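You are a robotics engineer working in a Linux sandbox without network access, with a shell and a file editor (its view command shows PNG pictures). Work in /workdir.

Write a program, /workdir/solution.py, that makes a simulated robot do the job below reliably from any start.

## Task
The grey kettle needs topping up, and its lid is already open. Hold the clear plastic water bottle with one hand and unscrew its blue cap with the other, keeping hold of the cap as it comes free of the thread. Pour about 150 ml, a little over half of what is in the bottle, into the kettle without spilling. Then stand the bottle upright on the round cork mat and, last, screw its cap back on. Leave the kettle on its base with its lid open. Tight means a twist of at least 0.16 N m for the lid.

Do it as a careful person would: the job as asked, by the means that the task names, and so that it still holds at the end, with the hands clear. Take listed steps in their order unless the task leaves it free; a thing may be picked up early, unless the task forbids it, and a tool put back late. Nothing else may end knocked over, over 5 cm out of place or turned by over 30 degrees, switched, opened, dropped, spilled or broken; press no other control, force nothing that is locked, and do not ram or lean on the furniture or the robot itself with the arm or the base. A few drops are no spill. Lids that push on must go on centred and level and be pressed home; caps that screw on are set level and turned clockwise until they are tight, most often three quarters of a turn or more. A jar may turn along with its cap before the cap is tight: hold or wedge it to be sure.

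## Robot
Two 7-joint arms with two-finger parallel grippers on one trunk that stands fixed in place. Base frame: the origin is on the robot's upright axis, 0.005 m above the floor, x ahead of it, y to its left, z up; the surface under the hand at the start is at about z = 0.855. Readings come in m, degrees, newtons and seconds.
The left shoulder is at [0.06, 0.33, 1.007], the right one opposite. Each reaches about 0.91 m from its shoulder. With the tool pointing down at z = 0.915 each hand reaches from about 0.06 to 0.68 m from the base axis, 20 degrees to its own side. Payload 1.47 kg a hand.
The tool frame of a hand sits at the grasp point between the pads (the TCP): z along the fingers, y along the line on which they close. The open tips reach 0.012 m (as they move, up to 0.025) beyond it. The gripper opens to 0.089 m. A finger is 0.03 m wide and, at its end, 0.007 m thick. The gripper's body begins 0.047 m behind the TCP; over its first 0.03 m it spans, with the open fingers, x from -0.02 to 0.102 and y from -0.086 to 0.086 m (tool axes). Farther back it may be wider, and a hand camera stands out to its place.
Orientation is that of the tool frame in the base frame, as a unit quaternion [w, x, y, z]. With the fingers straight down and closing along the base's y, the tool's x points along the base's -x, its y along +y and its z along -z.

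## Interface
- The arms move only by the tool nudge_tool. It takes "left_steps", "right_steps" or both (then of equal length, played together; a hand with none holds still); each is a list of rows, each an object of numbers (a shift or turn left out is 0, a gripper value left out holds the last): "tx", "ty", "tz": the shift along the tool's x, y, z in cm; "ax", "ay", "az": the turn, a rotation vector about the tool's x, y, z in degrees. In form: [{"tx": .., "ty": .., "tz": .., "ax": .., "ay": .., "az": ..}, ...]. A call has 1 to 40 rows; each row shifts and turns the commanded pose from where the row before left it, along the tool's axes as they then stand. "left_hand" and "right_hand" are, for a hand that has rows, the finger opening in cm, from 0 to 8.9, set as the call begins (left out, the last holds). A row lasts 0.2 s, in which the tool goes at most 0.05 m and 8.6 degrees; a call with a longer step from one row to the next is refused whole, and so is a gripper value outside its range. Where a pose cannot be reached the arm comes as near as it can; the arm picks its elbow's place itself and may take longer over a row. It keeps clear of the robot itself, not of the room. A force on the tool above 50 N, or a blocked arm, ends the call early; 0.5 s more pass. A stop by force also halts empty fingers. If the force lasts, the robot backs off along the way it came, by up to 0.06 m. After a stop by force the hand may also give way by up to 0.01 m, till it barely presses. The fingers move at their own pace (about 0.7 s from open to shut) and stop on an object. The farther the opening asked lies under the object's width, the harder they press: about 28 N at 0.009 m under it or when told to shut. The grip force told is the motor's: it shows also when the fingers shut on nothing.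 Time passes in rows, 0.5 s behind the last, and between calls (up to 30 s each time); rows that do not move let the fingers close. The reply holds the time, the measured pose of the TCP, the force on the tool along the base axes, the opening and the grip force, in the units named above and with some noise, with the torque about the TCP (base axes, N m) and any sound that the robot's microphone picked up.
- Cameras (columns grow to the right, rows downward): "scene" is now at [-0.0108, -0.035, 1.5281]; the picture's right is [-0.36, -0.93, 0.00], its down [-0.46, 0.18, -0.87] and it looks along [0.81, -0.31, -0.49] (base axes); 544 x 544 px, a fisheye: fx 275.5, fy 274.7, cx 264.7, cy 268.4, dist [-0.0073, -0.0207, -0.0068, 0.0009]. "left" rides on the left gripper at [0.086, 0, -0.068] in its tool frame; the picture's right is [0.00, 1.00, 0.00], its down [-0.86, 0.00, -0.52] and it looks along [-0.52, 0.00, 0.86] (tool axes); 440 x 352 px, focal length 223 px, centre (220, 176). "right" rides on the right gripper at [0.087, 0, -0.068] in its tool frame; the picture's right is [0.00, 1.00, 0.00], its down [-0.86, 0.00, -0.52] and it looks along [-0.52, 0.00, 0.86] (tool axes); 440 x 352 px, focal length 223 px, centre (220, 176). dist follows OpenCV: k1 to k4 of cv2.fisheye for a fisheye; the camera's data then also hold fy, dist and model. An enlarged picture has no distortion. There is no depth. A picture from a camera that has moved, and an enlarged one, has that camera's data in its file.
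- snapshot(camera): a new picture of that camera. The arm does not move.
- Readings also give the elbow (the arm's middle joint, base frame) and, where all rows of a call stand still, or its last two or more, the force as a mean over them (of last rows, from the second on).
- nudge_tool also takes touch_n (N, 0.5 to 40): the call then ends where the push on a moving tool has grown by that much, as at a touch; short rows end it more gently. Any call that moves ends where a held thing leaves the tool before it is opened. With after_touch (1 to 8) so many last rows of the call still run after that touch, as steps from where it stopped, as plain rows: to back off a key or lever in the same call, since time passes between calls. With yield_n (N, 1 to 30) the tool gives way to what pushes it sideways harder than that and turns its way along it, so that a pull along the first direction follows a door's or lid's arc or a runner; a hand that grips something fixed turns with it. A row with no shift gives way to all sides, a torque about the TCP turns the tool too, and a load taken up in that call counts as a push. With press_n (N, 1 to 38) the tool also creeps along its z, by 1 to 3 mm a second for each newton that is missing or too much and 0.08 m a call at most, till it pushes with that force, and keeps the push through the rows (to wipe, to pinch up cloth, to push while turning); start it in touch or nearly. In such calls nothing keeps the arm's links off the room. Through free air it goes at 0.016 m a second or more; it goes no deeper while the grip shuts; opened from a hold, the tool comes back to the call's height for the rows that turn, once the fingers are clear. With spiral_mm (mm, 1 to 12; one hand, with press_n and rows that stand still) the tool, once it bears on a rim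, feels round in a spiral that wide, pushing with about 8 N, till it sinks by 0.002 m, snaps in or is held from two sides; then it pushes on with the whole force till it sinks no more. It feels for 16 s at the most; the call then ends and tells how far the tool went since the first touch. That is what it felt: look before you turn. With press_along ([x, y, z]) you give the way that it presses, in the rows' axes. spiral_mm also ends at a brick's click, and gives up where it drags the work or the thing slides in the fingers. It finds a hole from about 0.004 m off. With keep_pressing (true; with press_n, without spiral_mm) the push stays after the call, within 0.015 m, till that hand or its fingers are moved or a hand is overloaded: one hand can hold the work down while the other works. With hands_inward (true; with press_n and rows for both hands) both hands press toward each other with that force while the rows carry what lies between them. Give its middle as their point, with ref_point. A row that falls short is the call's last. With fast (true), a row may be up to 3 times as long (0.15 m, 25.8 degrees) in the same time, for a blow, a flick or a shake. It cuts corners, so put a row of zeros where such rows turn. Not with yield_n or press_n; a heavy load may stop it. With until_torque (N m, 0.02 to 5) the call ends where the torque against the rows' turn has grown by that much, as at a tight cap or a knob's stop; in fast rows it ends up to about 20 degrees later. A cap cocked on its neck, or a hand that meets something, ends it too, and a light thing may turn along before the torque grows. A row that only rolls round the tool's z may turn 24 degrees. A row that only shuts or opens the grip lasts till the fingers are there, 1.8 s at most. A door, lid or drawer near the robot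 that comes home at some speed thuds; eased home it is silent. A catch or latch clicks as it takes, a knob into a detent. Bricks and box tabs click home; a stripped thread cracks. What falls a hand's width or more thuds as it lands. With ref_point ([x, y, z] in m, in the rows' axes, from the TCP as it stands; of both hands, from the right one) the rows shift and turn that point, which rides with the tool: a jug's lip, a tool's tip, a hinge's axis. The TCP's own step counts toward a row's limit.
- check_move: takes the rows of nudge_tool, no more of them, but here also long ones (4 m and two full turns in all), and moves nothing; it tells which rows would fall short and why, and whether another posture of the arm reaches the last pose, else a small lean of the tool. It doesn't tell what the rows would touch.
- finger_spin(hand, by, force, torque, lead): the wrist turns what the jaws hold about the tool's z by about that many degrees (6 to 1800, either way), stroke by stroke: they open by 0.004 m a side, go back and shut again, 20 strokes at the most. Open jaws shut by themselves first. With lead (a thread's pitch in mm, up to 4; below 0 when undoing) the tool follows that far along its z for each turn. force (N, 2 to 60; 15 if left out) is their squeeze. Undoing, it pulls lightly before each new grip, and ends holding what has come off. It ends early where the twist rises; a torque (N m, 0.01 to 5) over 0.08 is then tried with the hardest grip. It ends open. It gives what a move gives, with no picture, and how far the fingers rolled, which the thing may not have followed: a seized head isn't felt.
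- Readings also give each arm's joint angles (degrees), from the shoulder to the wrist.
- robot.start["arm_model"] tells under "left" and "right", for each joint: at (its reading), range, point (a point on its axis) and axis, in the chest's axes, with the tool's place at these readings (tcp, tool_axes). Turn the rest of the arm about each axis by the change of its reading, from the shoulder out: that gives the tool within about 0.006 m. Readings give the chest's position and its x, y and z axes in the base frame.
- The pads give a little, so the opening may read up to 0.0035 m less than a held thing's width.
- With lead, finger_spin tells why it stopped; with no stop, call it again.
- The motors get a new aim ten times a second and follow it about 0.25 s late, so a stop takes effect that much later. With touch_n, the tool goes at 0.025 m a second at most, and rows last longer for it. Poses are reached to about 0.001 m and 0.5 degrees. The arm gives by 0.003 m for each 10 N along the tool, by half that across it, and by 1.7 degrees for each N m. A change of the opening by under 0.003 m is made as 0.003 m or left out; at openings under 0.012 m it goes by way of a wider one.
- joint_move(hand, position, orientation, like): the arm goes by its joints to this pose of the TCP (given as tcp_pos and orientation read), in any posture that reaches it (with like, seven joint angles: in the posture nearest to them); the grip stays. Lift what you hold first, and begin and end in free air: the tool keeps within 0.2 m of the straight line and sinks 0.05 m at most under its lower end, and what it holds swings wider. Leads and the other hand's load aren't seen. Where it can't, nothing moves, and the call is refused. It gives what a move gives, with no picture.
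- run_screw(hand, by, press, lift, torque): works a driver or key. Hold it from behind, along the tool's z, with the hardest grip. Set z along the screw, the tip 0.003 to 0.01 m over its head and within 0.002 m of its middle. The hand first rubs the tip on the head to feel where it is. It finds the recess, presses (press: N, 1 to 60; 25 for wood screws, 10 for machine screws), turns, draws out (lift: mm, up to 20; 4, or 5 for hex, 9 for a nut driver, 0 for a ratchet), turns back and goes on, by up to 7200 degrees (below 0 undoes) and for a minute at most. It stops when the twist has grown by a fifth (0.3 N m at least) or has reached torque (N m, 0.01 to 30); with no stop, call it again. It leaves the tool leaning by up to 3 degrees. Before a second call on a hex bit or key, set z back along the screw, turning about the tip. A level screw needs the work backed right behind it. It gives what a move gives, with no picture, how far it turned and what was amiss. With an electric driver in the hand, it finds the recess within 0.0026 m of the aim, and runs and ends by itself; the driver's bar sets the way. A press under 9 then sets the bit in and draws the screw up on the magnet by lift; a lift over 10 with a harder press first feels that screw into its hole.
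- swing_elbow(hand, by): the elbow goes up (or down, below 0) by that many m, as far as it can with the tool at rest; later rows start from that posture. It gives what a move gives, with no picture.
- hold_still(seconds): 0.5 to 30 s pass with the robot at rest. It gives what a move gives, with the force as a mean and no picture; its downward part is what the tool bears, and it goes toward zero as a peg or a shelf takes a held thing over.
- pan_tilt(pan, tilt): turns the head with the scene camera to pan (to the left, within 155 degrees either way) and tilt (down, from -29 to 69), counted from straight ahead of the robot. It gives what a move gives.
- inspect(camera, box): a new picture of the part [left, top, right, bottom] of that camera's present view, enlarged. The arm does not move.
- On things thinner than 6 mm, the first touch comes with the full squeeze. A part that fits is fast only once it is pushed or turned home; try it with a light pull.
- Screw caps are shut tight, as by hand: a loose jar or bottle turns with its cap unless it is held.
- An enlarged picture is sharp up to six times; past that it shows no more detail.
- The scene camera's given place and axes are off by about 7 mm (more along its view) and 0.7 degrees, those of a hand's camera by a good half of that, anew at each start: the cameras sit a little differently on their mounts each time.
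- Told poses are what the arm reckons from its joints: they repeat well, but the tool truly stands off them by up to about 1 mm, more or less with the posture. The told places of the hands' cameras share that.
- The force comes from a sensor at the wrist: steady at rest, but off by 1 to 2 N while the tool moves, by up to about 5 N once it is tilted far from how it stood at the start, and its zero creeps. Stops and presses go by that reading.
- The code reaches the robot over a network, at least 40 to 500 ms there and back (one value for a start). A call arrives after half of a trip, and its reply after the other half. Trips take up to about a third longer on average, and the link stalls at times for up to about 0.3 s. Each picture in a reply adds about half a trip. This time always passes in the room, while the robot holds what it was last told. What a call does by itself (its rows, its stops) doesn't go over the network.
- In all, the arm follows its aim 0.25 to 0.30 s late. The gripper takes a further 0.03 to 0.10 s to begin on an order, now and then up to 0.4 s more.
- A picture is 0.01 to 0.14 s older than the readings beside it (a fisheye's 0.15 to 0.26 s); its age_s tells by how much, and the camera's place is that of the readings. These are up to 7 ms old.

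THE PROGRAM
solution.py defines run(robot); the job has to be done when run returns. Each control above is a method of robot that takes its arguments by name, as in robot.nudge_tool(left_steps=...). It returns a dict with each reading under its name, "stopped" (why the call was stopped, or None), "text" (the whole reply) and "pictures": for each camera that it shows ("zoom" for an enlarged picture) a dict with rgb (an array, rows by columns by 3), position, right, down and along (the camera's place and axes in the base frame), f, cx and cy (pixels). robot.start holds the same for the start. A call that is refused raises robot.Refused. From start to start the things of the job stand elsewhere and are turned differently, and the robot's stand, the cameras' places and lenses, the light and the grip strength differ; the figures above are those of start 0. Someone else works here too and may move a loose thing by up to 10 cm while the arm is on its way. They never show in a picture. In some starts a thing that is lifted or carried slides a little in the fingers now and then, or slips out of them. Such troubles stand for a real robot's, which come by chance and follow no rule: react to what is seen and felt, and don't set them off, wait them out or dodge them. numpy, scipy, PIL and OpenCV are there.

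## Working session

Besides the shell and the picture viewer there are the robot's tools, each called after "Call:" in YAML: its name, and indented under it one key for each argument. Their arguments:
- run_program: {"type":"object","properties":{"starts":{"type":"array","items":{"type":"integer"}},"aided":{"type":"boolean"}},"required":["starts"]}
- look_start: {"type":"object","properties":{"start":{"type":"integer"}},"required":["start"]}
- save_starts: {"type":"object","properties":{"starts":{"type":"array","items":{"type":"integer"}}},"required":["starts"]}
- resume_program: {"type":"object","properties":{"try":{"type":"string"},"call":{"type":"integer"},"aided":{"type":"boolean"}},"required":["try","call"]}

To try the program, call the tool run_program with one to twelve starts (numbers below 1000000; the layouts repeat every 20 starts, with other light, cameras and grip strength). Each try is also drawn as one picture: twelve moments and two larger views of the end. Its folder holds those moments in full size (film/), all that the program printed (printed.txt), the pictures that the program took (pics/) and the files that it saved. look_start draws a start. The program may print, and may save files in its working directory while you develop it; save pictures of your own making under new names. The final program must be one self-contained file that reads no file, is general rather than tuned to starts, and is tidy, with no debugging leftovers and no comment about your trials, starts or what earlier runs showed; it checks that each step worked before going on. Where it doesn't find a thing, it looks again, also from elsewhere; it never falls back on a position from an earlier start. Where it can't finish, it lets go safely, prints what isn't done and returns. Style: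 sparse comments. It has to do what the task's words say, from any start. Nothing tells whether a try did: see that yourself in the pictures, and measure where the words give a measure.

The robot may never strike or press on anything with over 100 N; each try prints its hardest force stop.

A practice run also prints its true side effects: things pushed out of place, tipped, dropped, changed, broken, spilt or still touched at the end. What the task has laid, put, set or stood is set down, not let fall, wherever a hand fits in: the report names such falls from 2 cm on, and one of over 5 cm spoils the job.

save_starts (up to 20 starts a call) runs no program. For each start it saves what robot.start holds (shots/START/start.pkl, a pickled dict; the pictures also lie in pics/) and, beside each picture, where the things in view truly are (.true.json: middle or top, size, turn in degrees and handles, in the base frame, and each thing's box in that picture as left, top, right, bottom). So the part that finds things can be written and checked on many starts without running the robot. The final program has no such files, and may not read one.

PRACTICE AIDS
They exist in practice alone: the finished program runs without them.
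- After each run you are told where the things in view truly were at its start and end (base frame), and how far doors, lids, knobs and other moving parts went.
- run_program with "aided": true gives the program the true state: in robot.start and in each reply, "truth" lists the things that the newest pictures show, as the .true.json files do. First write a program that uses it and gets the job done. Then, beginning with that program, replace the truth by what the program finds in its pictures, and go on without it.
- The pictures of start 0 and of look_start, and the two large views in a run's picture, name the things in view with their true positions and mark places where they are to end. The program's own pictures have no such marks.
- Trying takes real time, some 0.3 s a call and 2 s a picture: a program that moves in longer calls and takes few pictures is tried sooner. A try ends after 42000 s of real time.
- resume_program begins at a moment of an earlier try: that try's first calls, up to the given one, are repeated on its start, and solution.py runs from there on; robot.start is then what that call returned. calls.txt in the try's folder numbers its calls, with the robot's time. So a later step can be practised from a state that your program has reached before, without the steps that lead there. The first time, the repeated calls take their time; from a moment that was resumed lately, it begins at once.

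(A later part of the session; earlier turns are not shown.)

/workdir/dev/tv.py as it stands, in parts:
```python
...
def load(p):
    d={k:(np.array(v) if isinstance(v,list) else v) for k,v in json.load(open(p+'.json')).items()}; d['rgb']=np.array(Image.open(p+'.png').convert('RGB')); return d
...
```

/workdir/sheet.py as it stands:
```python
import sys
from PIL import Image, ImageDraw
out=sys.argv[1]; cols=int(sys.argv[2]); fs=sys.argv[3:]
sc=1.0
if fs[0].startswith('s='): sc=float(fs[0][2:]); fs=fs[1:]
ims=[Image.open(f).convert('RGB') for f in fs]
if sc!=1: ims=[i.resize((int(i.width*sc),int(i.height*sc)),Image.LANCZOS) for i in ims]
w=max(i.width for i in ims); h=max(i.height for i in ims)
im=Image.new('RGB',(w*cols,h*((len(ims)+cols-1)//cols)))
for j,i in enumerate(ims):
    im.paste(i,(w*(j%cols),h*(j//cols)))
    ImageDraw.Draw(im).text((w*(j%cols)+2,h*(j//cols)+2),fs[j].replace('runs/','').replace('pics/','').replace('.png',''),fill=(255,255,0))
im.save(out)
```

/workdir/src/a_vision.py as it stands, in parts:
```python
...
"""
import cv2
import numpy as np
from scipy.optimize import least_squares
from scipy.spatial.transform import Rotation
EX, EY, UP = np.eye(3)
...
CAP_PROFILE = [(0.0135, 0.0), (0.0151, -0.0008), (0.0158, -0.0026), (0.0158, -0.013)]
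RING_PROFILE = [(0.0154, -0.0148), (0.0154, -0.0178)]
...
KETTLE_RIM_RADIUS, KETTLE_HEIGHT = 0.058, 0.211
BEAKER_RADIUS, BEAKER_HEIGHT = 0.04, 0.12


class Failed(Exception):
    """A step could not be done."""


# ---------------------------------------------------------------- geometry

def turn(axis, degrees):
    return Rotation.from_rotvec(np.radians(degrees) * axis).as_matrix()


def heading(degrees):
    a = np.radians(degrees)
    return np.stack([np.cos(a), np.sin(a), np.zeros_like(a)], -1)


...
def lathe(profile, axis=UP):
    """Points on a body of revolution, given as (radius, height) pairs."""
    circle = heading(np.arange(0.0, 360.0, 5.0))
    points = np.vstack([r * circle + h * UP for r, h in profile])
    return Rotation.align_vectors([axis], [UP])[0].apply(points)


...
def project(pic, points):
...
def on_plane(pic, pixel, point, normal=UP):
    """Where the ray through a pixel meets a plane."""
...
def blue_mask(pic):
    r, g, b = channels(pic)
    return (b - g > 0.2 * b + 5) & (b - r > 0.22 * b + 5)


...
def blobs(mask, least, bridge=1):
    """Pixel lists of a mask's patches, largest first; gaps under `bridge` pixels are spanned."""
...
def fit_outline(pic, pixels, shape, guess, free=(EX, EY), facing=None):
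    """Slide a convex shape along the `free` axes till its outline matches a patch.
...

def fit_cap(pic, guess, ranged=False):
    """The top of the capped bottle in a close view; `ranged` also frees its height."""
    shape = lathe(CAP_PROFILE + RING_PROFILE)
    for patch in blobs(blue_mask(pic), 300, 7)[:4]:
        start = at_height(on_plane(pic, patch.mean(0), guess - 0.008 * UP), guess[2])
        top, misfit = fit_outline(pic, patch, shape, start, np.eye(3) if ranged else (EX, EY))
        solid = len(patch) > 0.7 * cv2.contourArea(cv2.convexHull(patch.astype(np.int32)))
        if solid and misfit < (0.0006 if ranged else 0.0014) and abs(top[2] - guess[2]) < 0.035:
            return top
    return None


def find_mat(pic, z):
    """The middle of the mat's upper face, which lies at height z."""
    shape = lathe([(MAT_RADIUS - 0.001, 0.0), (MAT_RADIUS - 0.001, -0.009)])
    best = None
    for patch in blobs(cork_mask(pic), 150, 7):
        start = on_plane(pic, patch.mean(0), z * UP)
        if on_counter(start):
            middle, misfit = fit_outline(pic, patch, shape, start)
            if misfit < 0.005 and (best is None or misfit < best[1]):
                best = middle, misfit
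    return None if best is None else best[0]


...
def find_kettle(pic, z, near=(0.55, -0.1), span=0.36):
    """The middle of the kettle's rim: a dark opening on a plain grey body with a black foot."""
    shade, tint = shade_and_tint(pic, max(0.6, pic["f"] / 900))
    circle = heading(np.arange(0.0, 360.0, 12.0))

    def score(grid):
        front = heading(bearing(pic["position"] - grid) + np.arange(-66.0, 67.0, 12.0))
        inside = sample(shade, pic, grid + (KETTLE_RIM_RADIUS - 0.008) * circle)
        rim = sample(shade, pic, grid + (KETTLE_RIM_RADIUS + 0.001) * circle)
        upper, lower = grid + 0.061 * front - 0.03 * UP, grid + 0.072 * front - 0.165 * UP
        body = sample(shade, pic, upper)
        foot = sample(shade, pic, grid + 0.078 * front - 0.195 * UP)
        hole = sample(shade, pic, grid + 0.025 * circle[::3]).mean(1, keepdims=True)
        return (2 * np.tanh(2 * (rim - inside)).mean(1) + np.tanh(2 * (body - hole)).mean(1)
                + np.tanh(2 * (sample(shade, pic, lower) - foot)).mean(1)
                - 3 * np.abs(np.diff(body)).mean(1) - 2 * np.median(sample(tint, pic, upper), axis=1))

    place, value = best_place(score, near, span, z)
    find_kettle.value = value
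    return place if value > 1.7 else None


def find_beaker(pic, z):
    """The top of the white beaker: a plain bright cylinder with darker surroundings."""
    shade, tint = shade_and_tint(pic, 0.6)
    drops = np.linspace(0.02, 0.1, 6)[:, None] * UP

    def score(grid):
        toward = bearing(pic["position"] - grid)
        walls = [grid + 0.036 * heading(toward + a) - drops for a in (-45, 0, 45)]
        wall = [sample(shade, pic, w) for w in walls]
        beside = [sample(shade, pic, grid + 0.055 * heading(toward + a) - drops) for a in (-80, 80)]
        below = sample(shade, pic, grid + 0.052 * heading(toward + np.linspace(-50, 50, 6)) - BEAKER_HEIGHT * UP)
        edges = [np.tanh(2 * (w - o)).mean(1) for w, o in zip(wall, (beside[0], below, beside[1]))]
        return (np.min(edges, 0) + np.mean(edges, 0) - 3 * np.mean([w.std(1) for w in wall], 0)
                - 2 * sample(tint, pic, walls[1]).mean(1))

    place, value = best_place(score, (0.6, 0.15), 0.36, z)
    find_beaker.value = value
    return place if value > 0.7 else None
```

Call:
run_program:
  starts: [4,7]

```text
start 4: the program ran to its end; ended at 520 s after 357 calls; force stops 0; side effects: none; picture: runs/011_start4/film.png
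truly, at the start (base frame, m): large water bottle middle [0.422, -0.032, 0.994], turned -53.0 degrees; kettle middle [0.658, -0.17, 0.983], turned -87.0 degrees; cork trivet middle [0.416, 0.214, 0.875], turned 126.0 degrees; lid middle [0.422, -0.032, 1.116], turned -53.0 degrees; kettle lid middle [0.66, -0.192, 1.141], turned to 82.0 degrees (shut 0.0, open 82.0)
truly, at the end (base frame, m): large water bottle middle [0.422, -0.032, 0.994], turned -53.0 degrees; kettle middle [0.658, -0.17, 0.983], turned -87.0 degrees; cork trivet middle [0.416, 0.214, 0.875], turned 126.0 degrees; lid middle [0.422, -0.032, 1.116], turned -53.0 degrees; kettle lid middle [0.66, -0.192, 1.141], turned to 82.0 degrees (shut 0.0, open 82.0); kettle switch middle [0.563, -0.199, 0.907], turned to 0.0 degrees (shut 0.0, open 14.0); left curtain middle [0.788, -0.096, 1.487], its own corners [[0.75, 0.337, 1.042], [0.796, -0.534, 1.037], [0.814, -0.536, 1.94], [0.768, 0.327, 1.939]], 5% lying open; kettle base middle [0.657, -0.139, 0.88], turned -87.0 degrees
truly, parts that move: kettle lid turns from 0 (shut) to 82 (open) degrees: 82 at the start, 82 to 82 on the way, 82 at the end; kettle switch turns from 0 (shut) to 14 (open) degrees: 0 at the start, 0 to 0 on the way, 0 at the end

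start 7: the program ran to its end; ended at 606 s after 357 calls; force stops 0; side effects: none; picture: runs/011_start7/film.png
truly, at the start (base frame, m): large water bottle middle [0.342, 0.015, 0.991], turned 92.0 degrees; kettle middle [0.577, -0.262, 0.979], turned -91.0 degrees; cork trivet middle [0.418, 0.292, 0.872], turned -60.0 degrees; lid middle [0.342, 0.015, 1.113], turned 92.0 degrees; kettle lid middle [0.577, -0.284, 1.138], turned to 82.0 degrees (shut 0.0, open 82.0)
truly, at the end (base frame, m): large water bottle middle [0.342, 0.015, 0.991], turned 92.0 degrees; kettle middle [0.577, -0.262, 0.979], turned -91.0 degrees; cork trivet middle [0.418, 0.292, 0.872], turned -60.0 degrees; lid middle [0.342, 0.015, 1.113], turned 92.0 degrees; left curtain middle [0.711, -0.197, 1.484], its own corners [[0.703, 0.238, 1.039], [0.69, -0.635, 1.033], [0.708, -0.638, 1.936], [0.72, 0.226, 1.936]], 5% lying open; kettle switch middle [0.48, -0.284, 0.904], turned to 0.0 degrees (shut 0.0, open 14.0); kettle base middle [0.577, -0.231, 0.877], turned -91.0 degrees; water heater igniter button middle [0.666, 0.582, 1.386], slid to -0.0 (shut 0.0, open 0.002)
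truly, parts that move: kettle lid turns from 0 (shut) to 82 (open) degrees: 82 at the start, 82 to 82 on the way, 82 at the end; water heater igniter button slides from 0 (shut) to 2 (open) mm: -0 at the start, -0 to -0 on the way, -0 at the end; kettle switch turns from 0 (shut) to 14 (open) degrees: 0 at the start, 0 to 0 on the way, 0 at the end
```

```bash
cd /workdir && grep -h '##' runs/011_start*/log.txt; tail -45 runs/011_start4/log.txt
```

```text
## rest 0.08 0.07 0.03 0.02 0.02 0.07 0.04 0.01 0.00 0.05 0.10 0.14 0.14 0.17 0.14 0.14 0.14 0.11 0.07 0.05 0.03 -0.02 0.02 -0.02 -0.02 sd diff 0.031
## roll2 0.10 0.34 0.33 0.23 0.05 0.09 0.16 0.38 0.12 0.14 0.20 0.26 0.21 0.29 sd diff 0.135
## roll.5 0.23 0.29 0.31 0.30 0.16 0.10 0.01 0.02 0.02 -0.04 0.18 0.08 0.04 0.31 sd diff 0.115
## roll2slow 0.23 0.07 0.33 0.38 0.34 0.36 0.23 0.11 0.09 -0.07 -0.07 -0.16 0.05 0.23 sd diff 0.136
## roll+.5 0.17 0.17 0.15 0.17 0.05 0.15 0.08 0.06 0.15 0.02 0.10 0.07 0.09 0.34 sd diff 0.097
## t1mm 0.32 0.35 0.32 0.37 0.38 0.36 0.39 0.39 0.39 0.42 0.43 0.41 0.40 0.38 sd diff 0.024
## t5mm 0.27 0.51 0.21 0.26 0.35 0.16 0.27 0.18 0.28 0.00 0.07 0.14 0.17 0.15 sd diff 0.155
## t30mm 0.23 0.17 0.24 0.41 0.36 0.18 0.23 0.13 0.07 0.27 0.02 0.09 0.38 0.37 sd diff 0.146
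## zero rows 0.36 0.38 0.37 0.39 0.37 0.35 0.35 0.33 0.34 0.32 0.32 0.34 0.34 0.34 sd diff 0.015
## left moves 0.33 0.35 0.33 0.31 0.29 0.29 0.27 0.27 0.29 0.27 0.28 0.29 0.27 0.28 sd diff 0.016
## rest 0.26 0.26 0.29 0.27 0.31 0.27 0.23 0.22 0.28 0.27 0.29 0.28 0.26 0.30 0.28 0.35 0.38 0.39 0.39 0.41 0.40 0.39 0.39 0.38 0.39 sd diff 0.028
## rest 0.08 -0.02 -0.06 -0.07 -0.07 -0.09 -0.20 -0.25 -0.29 -0.28 -0.29 -0.36 -0.34 -0.28 -0.27 -0.26 -0.20 -0.17 -0.22 -0.28 -0.26 -0.23 -0.20 -0.20 -0.25 sd diff 0.045
## roll2 -0.34 -0.33 -0.29 -0.49 -0.38 -0.37 -0.29 -0.29 -0.28 -0.15 -0.29 -0.14 -0.25 -0.33 sd diff 0.103
## roll.5 -0.33 -0.21 -0.15 -0.26 -0.22 -0.07 -0.17 -0.14 -0.19 -0.17 -0.31 0.01 -0.15 -0.21 sd diff 0.130
## roll2slow -0.36 -0.24 -0.25 -0.17 -0.22 -0.07 -0.31 -0.34 -0.07 -0.20 -0.23 -0.30 -0.46 -0.52 sd diff 0.132
## roll+.5 -0.51 -0.34 -0.36 -0.31 -0.42 -0.45 -0.33 -0.33 -0.41 -0.37 -0.40 -0.46 -0.39 -0.49 sd diff 0.082
## t1mm -0.60 -0.66 -0.51 -0.51 -0.42 -0.58 -0.55 -0.60 -0.47 -0.60 -0.69 -0.72 -0.61 -0.49 sd diff 0.101
## t5mm -0.44 -0.56 -0.49 -0.46 -0.45 -0.31 -0.45 -0.51 -0.52 -0.56 -0.58 -0.39 -0.43 -0.42 sd diff 0.089
## t30mm -0.43 -0.35 -0.51 -0.59 -0.36 -0.40 -0.36 -0.33 -0.42 -0.14 -0.41 -0.46 -0.43 -0.47 sd diff 0.141
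## zero rows -0.43 -0.46 -0.45 -0.44 -0.47 -0.53 -0.55 -0.61 -0.60 -0.56 -0.58 -0.58 -0.58 -0.58 sd diff 0.028
## left moves -0.60 -0.62 -0.64 -0.63 -0.62 -0.61 -0.59 -0.57 -0.55 -0.59 -0.59 -0.59 -0.56 -0.53 sd diff 0.020
## rest -0.55 -0.69 -0.65 -0.68 -0.72 -0.71 -0.71 -0.74 -0.77 -0.72 -0.70 -0.79 -0.83 -0.82 -0.80 -0.77 -0.80 -0.75 -0.75 -0.75 -0.74 -0.73 -0.76 -0.79 -0.79 sd diff 0.042
time_s: 519.1
left_tcp_pos: [0.2998, 0.3499, 1.28]
left_orientation: [0.001, 0.0, 1.0, 0.0]
left_contact_force: [0.4, -0.2, 0.4]
left_mean force: [0.32, -0.08, 0.48]
left_moment: [0.03, 0.04, 0.01]
left_opening: 0.0889
left_finger_force: 0.0
left_joint angles: [45.8, -34.1, -22.6, 88.0, -14.9, 123.0, -161.5]
left_elbow: [-0.012, 0.4329, 1.2769]
right_tcp_pos: [0.4201, -0.0801, 1.2497]
right_orientation: [0.695, -0.684, 0.177, -0.131]
right_contact_force: [0.5, 0.1, 0.5]
right_mean force: [0.47, 0.04, 0.36]
right_moment: [-0.05, 0.0, 0.05]
right_opening: 0.0889
right_finger_force: 0.0
right_joint angles: [21.6, -41.3, -2.8, 142.6, 99.4, 46.1, -12.2]
right_elbow: [-0.082, -0.3889, 1.2621]
right joints allow a turn about the tool's z of: [180.0, -160.0]
chest position: [0.0001, 0.0, 1.0069]
chest axes: [[1.0, 0.0, 0.0], [0.0, 1.0, 0.0], [0.0, 0.0, 1.0]]
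head pan, tilt: [5.4, 61.8]
time_s: 520.2
left_tcp_pos: [0.2998, 0.3499, 1.28]
left_orientation: [0.001, 0.0, 1.0, 0.0]
left_contact_force: [0.5, -0.1, 0.4]
left_mean force: [0.35, -0.08, 0.45]
left_moment: [0.02, 0.06, 0.01]
left_opening: 0.0889
left_finger_force: 0.1
left_joint angles: [45.8, -34.1, -22.6, 88.0, -14.9, 123.0, -161.5]
left_elbow: [-0.012, 0.4329, 1.2769]
right_tcp_pos: [0.4201, -0.0801, 1.2497]
right_orientation: [0.696, -0.684, 0.177, -0.132]
right_contact_force: [0.5, 0.0, 0.5]
right_mean force: [0.49, 0.05, 0.34]
right_moment: [-0.05, 0.0, 0.07]
right_opening: 0.0889
right_finger_force: 0.0
right_joint angles: [21.6, -41.3, -2.8, 142.6, 99.4, 46.1, -12.2]
right_elbow: [-0.082, -0.3889, 1.2621]
chest position: [0.0001, 0.0, 1.0069]
chest axes: [[1.0, 0.0, 0.0], [0.0, 1.0, 0.0], [0.0, 0.0, 1.0]]
head pan, tilt: [5.4, 61.8]
```

```bash
cd /workdir
python3 - <<'EOF'
import pickle,numpy as np,json,glob
np.set_printoptions(precision=3,suppress=True,linewidth=170)
s=pickle.load(open('/workdir/shots/0/start.pkl','rb'))
for h in('left','right'):
    m=s['arm_model'][h]; print(h,{k:np.array(v).tolist() for k,v in m.items()})
for n in range(20):
    T={}
    for f in glob.glob(f'/workdir/shots/{n}/**/*.true.json',recursive=True):
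        d=json.load(open(f)); d=d if isinstance(d,list) else d.get('things',d)
        for t in d: T[t['name']]=t
    g=lambda k: T[k]['centre'][:2] if k in T else None
    print(n,g('large water bottle'),g('kettle'),g('cork trivet'))
EOF
ls runs/009_start4/pics runs/007_start4/pics runs/006_start4/pics | grep png
```

```text
left {'at': [44.04, -16.92, -1.9, 80.83, -0.59, 116.11, -137.99], 'range': [[-175.0, 175.0], [-116.0, 118.0], [-175.0, 175.0], [-3.0, 181.0], [-175.0, 175.0], [-95.0, 178.0], [-175.0, 175.0]], 'point': [[0.06, 0.33, 0.0], [0.06, 0.33, 0.0], [-0.0013, 0.3893, 0.2803], [0.036, 0.3556, 0.2956], [0.24, 0.1734, 0.5158], [0.24, 0.1734, 0.5158], [0.2964, 0.1226, 0.4188]], 'axis': [[0.0, 0.0, -1.0], [0.6952, 0.7188, 0.0], [0.2092, -0.2023, -0.9567], [0.6721, 0.7404, -0.0096], [-0.6679, 0.6005, -0.4397], [0.6687, 0.7435, -0.0003], [0.0005, 0.0, 1.0]], 'slides': [False, False, False, False, False, False, False], 'tcp': [0.2963, 0.1226, 0.269], 'tool_axes': [[-1.0, -0.0007, 0.0005], [-0.0007, 1.0, 0.0], [-0.0005, 0.0, -1.0]]}
right {'at': [83.29, -25.92, -33.58, 81.5, -16.28, 119.46, -135.64], 'range': [[-175.0, 175.0], [-116.0, 118.0], [-175.0, 175.0], [-3.0, 181.0], [-175.0, 175.0], [-95.0, 178.0], [-175.0, 175.0]], 'point': [[0.06, -0.33, 0.0], [0.06, -0.33, 0.0], [0.045, -0.4572, 0.2635], [0.0785, -0.4215, 0.2826], [0.2804, -0.2544, 0.5163], [0.2804, -0.2544, 0.5163], [0.3351, -0.2014, 0.4194]], 'axis': [[0.0, 0.0, 1.0], [-0.9931, 0.1169, 0.0], [-0.0511, -0.4341, 0.8994], [-0.7692, 0.5915, 0.2418], [0.6224, 0.6078, 0.4932], [-0.6978, 0.7163, -0.0021], [0.0025, -0.0005, -1.0]], 'slides': [False, False, False, False, False, False, False], 'tcp': [0.3355, -0.2015, 0.2696], 'tool_axes': [[-1.0, 0.0019, -0.0025], [0.0019, 1.0, -0.0005], [0.0025, -0.0005, -1.0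]]}
0 [0.549, -0.025] [0.565, -0.309] [0.407, 0.201]
1 [0.399, -0.023] [0.647, -0.266] [0.666, 0.273]
2 [0.535, 0.06] [0.571, -0.252] [0.332, 0.112]
3 [0.602, 0.124] [0.56, -0.269] [0.541, 0.344]
4 [0.422, -0.032] [0.658, -0.17] [0.416, 0.214]
5 [0.504, 0.04] [0.614, -0.165] [0.548, 0.232]
6 [0.576, 0.298] [0.659, -0.181] [0.395, 0.088]
7 [0.342, 0.015] [0.577, -0.262] [0.418, 0.292]
8 [0.405, 0.035] [0.679, -0.215] [0.525, 0.438]
9 None None None
10 [0.415, -0.044] [0.643, -0.224] [0.418, 0.194]
11 [0.567, 0.033] [0.625, -0.224] [0.426, 0.278]
12 [0.559, 0.086] [0.616, -0.195] [0.411, 0.346]
13 [0.319, 0.139] [0.577, -0.272] [0.465, 0.181]
14 [0.437, -0.111] [0.587, -0.254] [0.604, 0.197]
15 [0.337, -0.038] [0.611, -0.22] [0.573, 0.23]
16 [0.292, 0.071] [0.597, -0.206] [0.472, 0.243]
17 [0.383, -0.061] [0.596, -0.187] [0.432, 0.417]
18 [0.34, -0.112] [0.543, -0.306] [0.545, 0.145]
19 [0.34, -0.1] [0.617, -0.216] [0.49, 0.174]
000_left.png
000_right.png
000_scene.png
007_right.png
008_zoom.png
017_left.png
018_zoom.png
020_zoom.png
021_scene.png
022_zoom.png
039_zoom.png
041_zoom.png
042_scene.png
045_left.png
046_zoom.png
048_scene.png
049_zoom.png
163_zoom.png
164_scene.png
174_left.png
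175_zoom.png
192_zoom.png
```

```bash
cd /workdir && python3 sheet.py pics/a.png 3 s=1 runs/009_start4/pics/174_left.png runs/009_start4/pics/175_zoom.png runs/009_start4/pics/192_zoom.png runs/007_start4/pics/045_left.png runs/007_start4/pics/046_zoom.png runs/006_start4/pics/008_zoom.png
```

```text
(no output)
```

View /workdir/pics/a.png

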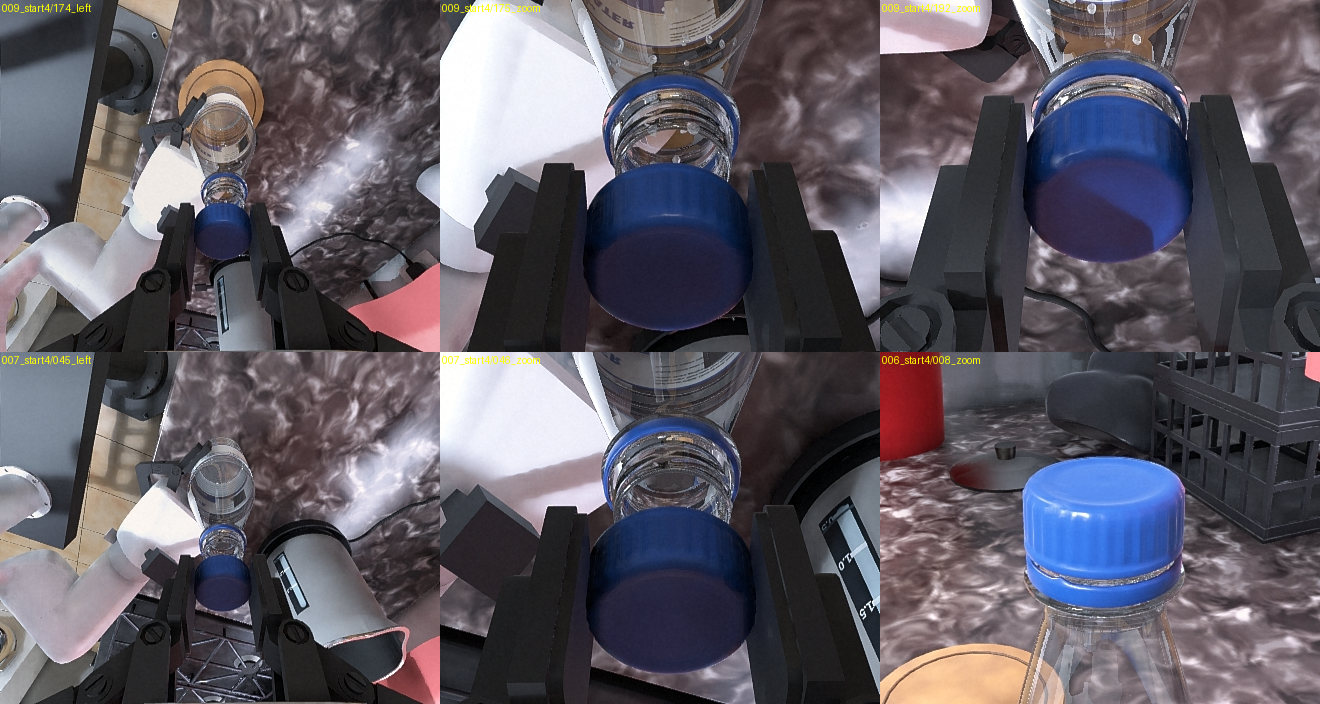

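```bash
cd /workdir && cat > src/b_arms.py <<'EOF'


# ------------------------------------------------------------------- poses

Pose = namedtuple("Pose", "p R")


def level(yaw, roll=0.0):
    """Tool axes with the fingers along `yaw` and, unless rolled, the camera on top."""
    z = heading(yaw)
    return np.column_stack([UP, np.cross(z, UP), z]) @ turn(UP, roll)


def overhead(yaw, lean=0.0):
    """Tool axes with the fingers down and the camera toward `yaw`; the fingers lean that way."""
    x = heading(yaw)
    return np.column_stack([x, np.cross(x, UP), -UP]) @ turn(EY, lean)


def shifted(pose, up=0.0, back=0.0):
    return Pose(pose.p + up * UP - back * pose.R[:, 2], pose.R)


def route(*stops, step=0.035, swing=8.0):
    """Evenly spaced poses along straight lines through the stops, without the first."""
    poses = []
    for a, b in zip(stops, stops[1:]):
        spin = Rotation.from_matrix(a.R.T @ b.R).as_rotvec()
        count = np.ceil(max(np.linalg.norm(b.p - a.p) / step, np.degrees(np.linalg.norm(spin)) / swing, 1))
        poses += [Pose(a.p + s * (b.p - a.p), a.R @ Rotation.from_rotvec(s * spin).as_matrix())
                  for s in np.arange(1, count + 1) / count]
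    return poses


# -------------------------------------------------------------------- arms

class Link:
    """Passes calls to the robot and keeps its newest readings."""

    def __init__(self, robot):
        self.robot = robot
        self.readings = dict(robot.start)

    def call(self, control, **arguments):
        reply = getattr(self.robot, control)(**arguments)
        self.readings.update(reply)
        return reply


class Arm:
    """One arm: its readings, its moves and a model that predicts its posture."""

    def __init__(self, link, name):
        self.link, self.name = link, name
        model = link.readings["arm_model"][name]
        chest = np.array(link.readings["chest position"])
        self.home, self.limits = np.array(model["at"]), np.array(model["range"]).T
        self.points = np.vstack([model["point"], model["tcp"]]) + chest
        self.axes = np.array(model["axis"]) / np.linalg.norm(model["axis"], axis=1, keepdims=True)
        self.home_axes = Rotation.from_matrix(np.transpose(model["tool_axes"])).as_matrix()
        self.shoulder = self.points[0]
        self.aim = self.first_pose = self.pose
        self.first_picture = link.readings["pictures"][name]

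    def read(self, what):
        return np.array(self.link.readings[f"{self.name}_{what}"], float)

    @property
    def pose(self):
        return Pose(self.read("tcp_pos"), Rotation.from_quat(np.roll(self.read("orientation"), -1)).as_matrix())

    def camera(self):
        """The hand camera's data for the present pose."""
        pic, R = self.first_picture, self.pose.R @ self.first_pose.R.T
        return {**pic, **{axis: R @ pic[axis] for axis in ("right", "down", "along")},
                "position": self.pose.p + R @ (pic["position"] - self.first_pose.p)}

    def chain(self, angles):
        """The joints' points followed by the TCP, the joints' axes and the tool's axes."""
        turns = Rotation.from_rotvec(self.axes * np.radians(angles - self.home)[:, None]).as_matrix()
        R, points, axes = np.eye(3), [self.shoulder], []
        for joint, axis, link in zip(turns, self.axes, np.diff(self.points, axis=0)):
            R = R @ joint
            axes.append(R @ axis)
            points.append(points[-1] + R @ link)
        return np.array(points), np.array(axes), R

    def solve(self, pose, angles, rounds=12):
        """The joint angles for a pose that lie nearest to the given ones, and the miss."""
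        for _ in range(rounds):
            points, axes, R = self.chain(angles)
            miss = np.r_[pose.p - points[-1], 0.3 * Rotation.from_matrix(pose.R @ R.T).as_rotvec()]
            if np.linalg.norm(miss) < 1e-4:
                break
            J = np.hstack([np.cross(axes, points[-1] - points[:-1]), 0.3 * axes]).T
            step = np.degrees(J.T @ np.linalg.solve(J @ J.T + 1e-4 * np.eye(6), miss))
            angles = angles + step / max(1.0, np.abs(step).max() / 15)
        return angles, np.linalg.norm(miss)

    def margins(self, poses, clearance):
        """Yields how easily the arm takes each pose in turn: below 0 it can't, 1 is ample."""
        angles = self.read("joint angles")
        for pose in poses:
            before = angles
            angles, miss = self.solve(pose, angles)
            points = self.chain(angles)[0]
            centres = np.vstack([np.linspace(points[3], points[5], 6), np.linspace(points[6], pose.p, 4)[:2],
                                 points[6] - 0.097 * pose.R[:, 2], pose.p + HAND_BALLS @ pose.R.T])
            radii = np.r_[np.full(9, 0.05), np.full(len(HAND_BALLS), 0.025)]
            yield min((np.min([angles - self.limits[0], self.limits[1] - angles]) - 4) / 16,
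                      (clearance(centres) - radii).min() / 0.04,
                      (35 - np.abs(angles - before).max()) / 15, 1.1 - miss / 0.001, 1.0)

    def best(self, options, clearance):
        """Of (poses, cost, label) options, the poses and label of the safest."""
        winner, record = None, -0.3
        for poses, cost, label in sorted(options, key=lambda option: option[1]):
            margins = list(takewhile(lambda m: m - cost > record, self.margins(poses, clearance)))
            if len(margins) == len(poses):
                winner, record = (poses, label), min(margins) - cost
        if winner is None:
            raise Failed(f"the {self.name} arm has no safe way")
        self.record = record  #DEV
        return winner

    def follow(self, poses, opening=None, **options):
        """Move through the poses; returns why the move stopped early, or None."""
        if opening is not None:
            options[f"{self.name}_hand"] = 100 * opening
        rows = []
        for a, b in zip([self.aim, *poses], poses):
            values = np.r_[100 * (b.p - a.p) @ a.R, Rotation.from_matrix(a.R.T @ b.R).as_rotvec(degrees=True)]
            rows.append(dict(zip(("tx", "ty", "tz", "ax", "ay", "az"), values.round(6).tolist())))
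        for first in range(0, len(rows), 40):
            options[f"{self.name}_steps"] = rows[first:first + 40]
            stopped = self.link.call("nudge_tool", **options)["stopped"]
            if stopped:
                self.aim = self.pose
                return stopped
        self.aim = poses[-1]
        return None

    def travel(self, poses, opening=None):
        """Move through free air and make sure that the hand arrived."""
        stopped = self.follow(poses, opening)
        if stopped or np.linalg.norm(self.pose.p - poses[-1].p) > 0.012:
            raise Failed(f"the {self.name} hand did not arrive: {stopped or 'out of reach'}")

    def move(self, *stops, opening=None, **pace):
        self.travel(route(self.aim, *stops, **pace), opening)

    def feel(self, up, force, step=0.002):
        """Move straight up or down till something resists; tells whether anything did."""
        return bool(self.follow(route(self.aim, shifted(self.aim, up), step=step), touch_n=force))

    def swing_to(self, pose, posture):
        """Go to a pose by the joints, ending in about the given posture."""
        angles = self.solve(pose, np.array(posture, float), rounds=80)[0]
        self.link.call("joint_move", hand=self.name, position=pose.p.tolist(), like=angles.tolist(),
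                       orientation=np.roll(Rotation.from_matrix(pose.R).as_quat(), 1).tolist())
        self.aim = pose
        if np.linalg.norm(self.pose.p - pose.p) > 0.012:
            self.aim = self.pose
            raise Failed(f"the {self.name} hand did not get out of the way")

    def grip(self, opening):
        self.follow([self.aim], opening)

    def holds(self, width):
        return -0.006 < self.read("opening") - width < 0.003 and self.read("finger_force") > 8
EOF
python3 - <<'EOF'
import re
s=open('/workdir/src/a_vision.py').read()
s=s.replace('''import cv2
import numpy as np
''','''from collections import namedtuple
from itertools import takewhile

import cv2
import numpy as np
''')
s=s.replace('''BEAKER_RADIUS, BEAKER_HEIGHT = 0.04, 0.12
''','''BEAKER_RADIUS, BEAKER_HEIGHT = 0.04, 0.12

WIDE_OPEN = 0.089
FINGER_REACH = 0.025        # of the shut tips beyond the TCP
HAND_BALLS = np.array([[0, 0.04, 0], [0, -0.04, 0], [0, 0.062, -0.05], [0, -0.062, -0.05], [0.08, 0, -0.07]])
GRIP_HEIGHT = 0.10          # of the right TCP over the bottle's foot
CAP_DEPTH = 0.012           # of the cap's top beyond the left TCP
THREAD_PITCH = 0.0035
''')
s=s.replace("    find_kettle.value = value\n","    find_kettle.value = value  #DEV\n").replace("    find_beaker.value = value\n","    find_beaker.value = value  #DEV\n")
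a=s.index('def fit_cap'); b=s.index('def find_mat')
s=s[:a]+'''def fit_top(pic, guess, capped, free=(EX, EY), axis=UP, hidden=None):
    """The bottle's top in a close view, by its cap or by the blue ring that stays on its neck.

    `hidden` is a convex shape in front of it that is to be overlooked.
    """
    shape = lathe(CAP_PROFILE + RING_PROFILE if capped else RING_PROFILE, axis)
    mask = blue_mask(pic).astype(np.uint8)
    if hidden is not None:
        cv2.fillConvexPoly(mask, cv2.convexHull(project(pic, hidden).astype(np.int32)), 0)
    distance = np.linalg.norm(guess - pic["position"])
    mm = 0.001 * pic["f"] / distance
    whole = capped and hidden is None
    found = []
    for patch in blobs(mask, (300 if whole else 25) * mm * mm, int(3 * mm) + 1)[:6]:
        middle = shape.mean(0)
        start = on_plane(pic, patch.mean(0), guess + middle, np.cross(free[0], free[1])) - middle
        top, misfit = fit_outline(pic, patch, shape, start, free, None if whole else -axis)
        fit_top.seen.append((top, misfit))  #DEV
        if misfit < 0.0004 + 0.002 * distance and np.linalg.norm(top - start) < 0.04:
            found.append((misfit, top))
    return min(found, key=lambda f: f[0])[1] if found else None
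fit_top.seen = []  #DEV


'''+s[b:]
open('/workdir/src/a_vision.py','w').write(s)
EOF
cat > dev/fitcap.py <<'EOF'
import json
exec(open('src/a_vision.py').read())
from PIL import Image
np.set_printoptions(precision=4,suppress=True,linewidth=170)
def load(p):
    d={k:(np.array(v) if isinstance(v,list) else v) for k,v in json.load(open(p+'.json')).items()}; d['rgb']=np.array(Image.open(p+'.png').convert('RGB')); return d
if __name__=='__main__':
  for p,g in [('runs/006_start4/pics/008_zoom',[.422,-.032,1.1225]),('runs/003_start0/pics/041_zoom',[.43,.03,1.1225])]:
    pic=load(p); patch=blobs(blue_mask(pic),300,7)[0]
    n=heading(np.arange(0,360,5.))[:,:2]; seen=((cv2.convexHull(patch.astype(np.int32))[:,0]+.5)@n.T).max(0)+.3
    def prof(x):
        f=x[3]; return [(.016-f+f*np.sin(a),-f+f*np.cos(a)) for a in np.radians([0,30,60,90])]+[(.016,-.013),(x[4],x[5])]
    def res(x): return ((project(pic,lathe(prof(x))+g+x[:3])@n.T).max(0)-seen)
    r=least_squares(res,[0,0,0,.002,.0155,-.018],x_scale=.001); print(r.x,np.abs(r.fun).mean(),pic['f'],np.linalg.norm(g-pic['position']),pic['along'])
EOF
python3 dev/fitcap.py
```

```text
[-0.0023 -0.0072  0.0089  0.0041  0.0158 -0.0209] 0.9134383851747165 653.6 0.13842777900407127 [ 0.2977  0.8027 -0.5167]
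[ 0.001  -0.001  -0.0032  0.0065  0.0145 -0.0277] 2.352358654378799 867.7 0.1481043551013947 [ 0.5169  0.0012 -0.856 ]
```

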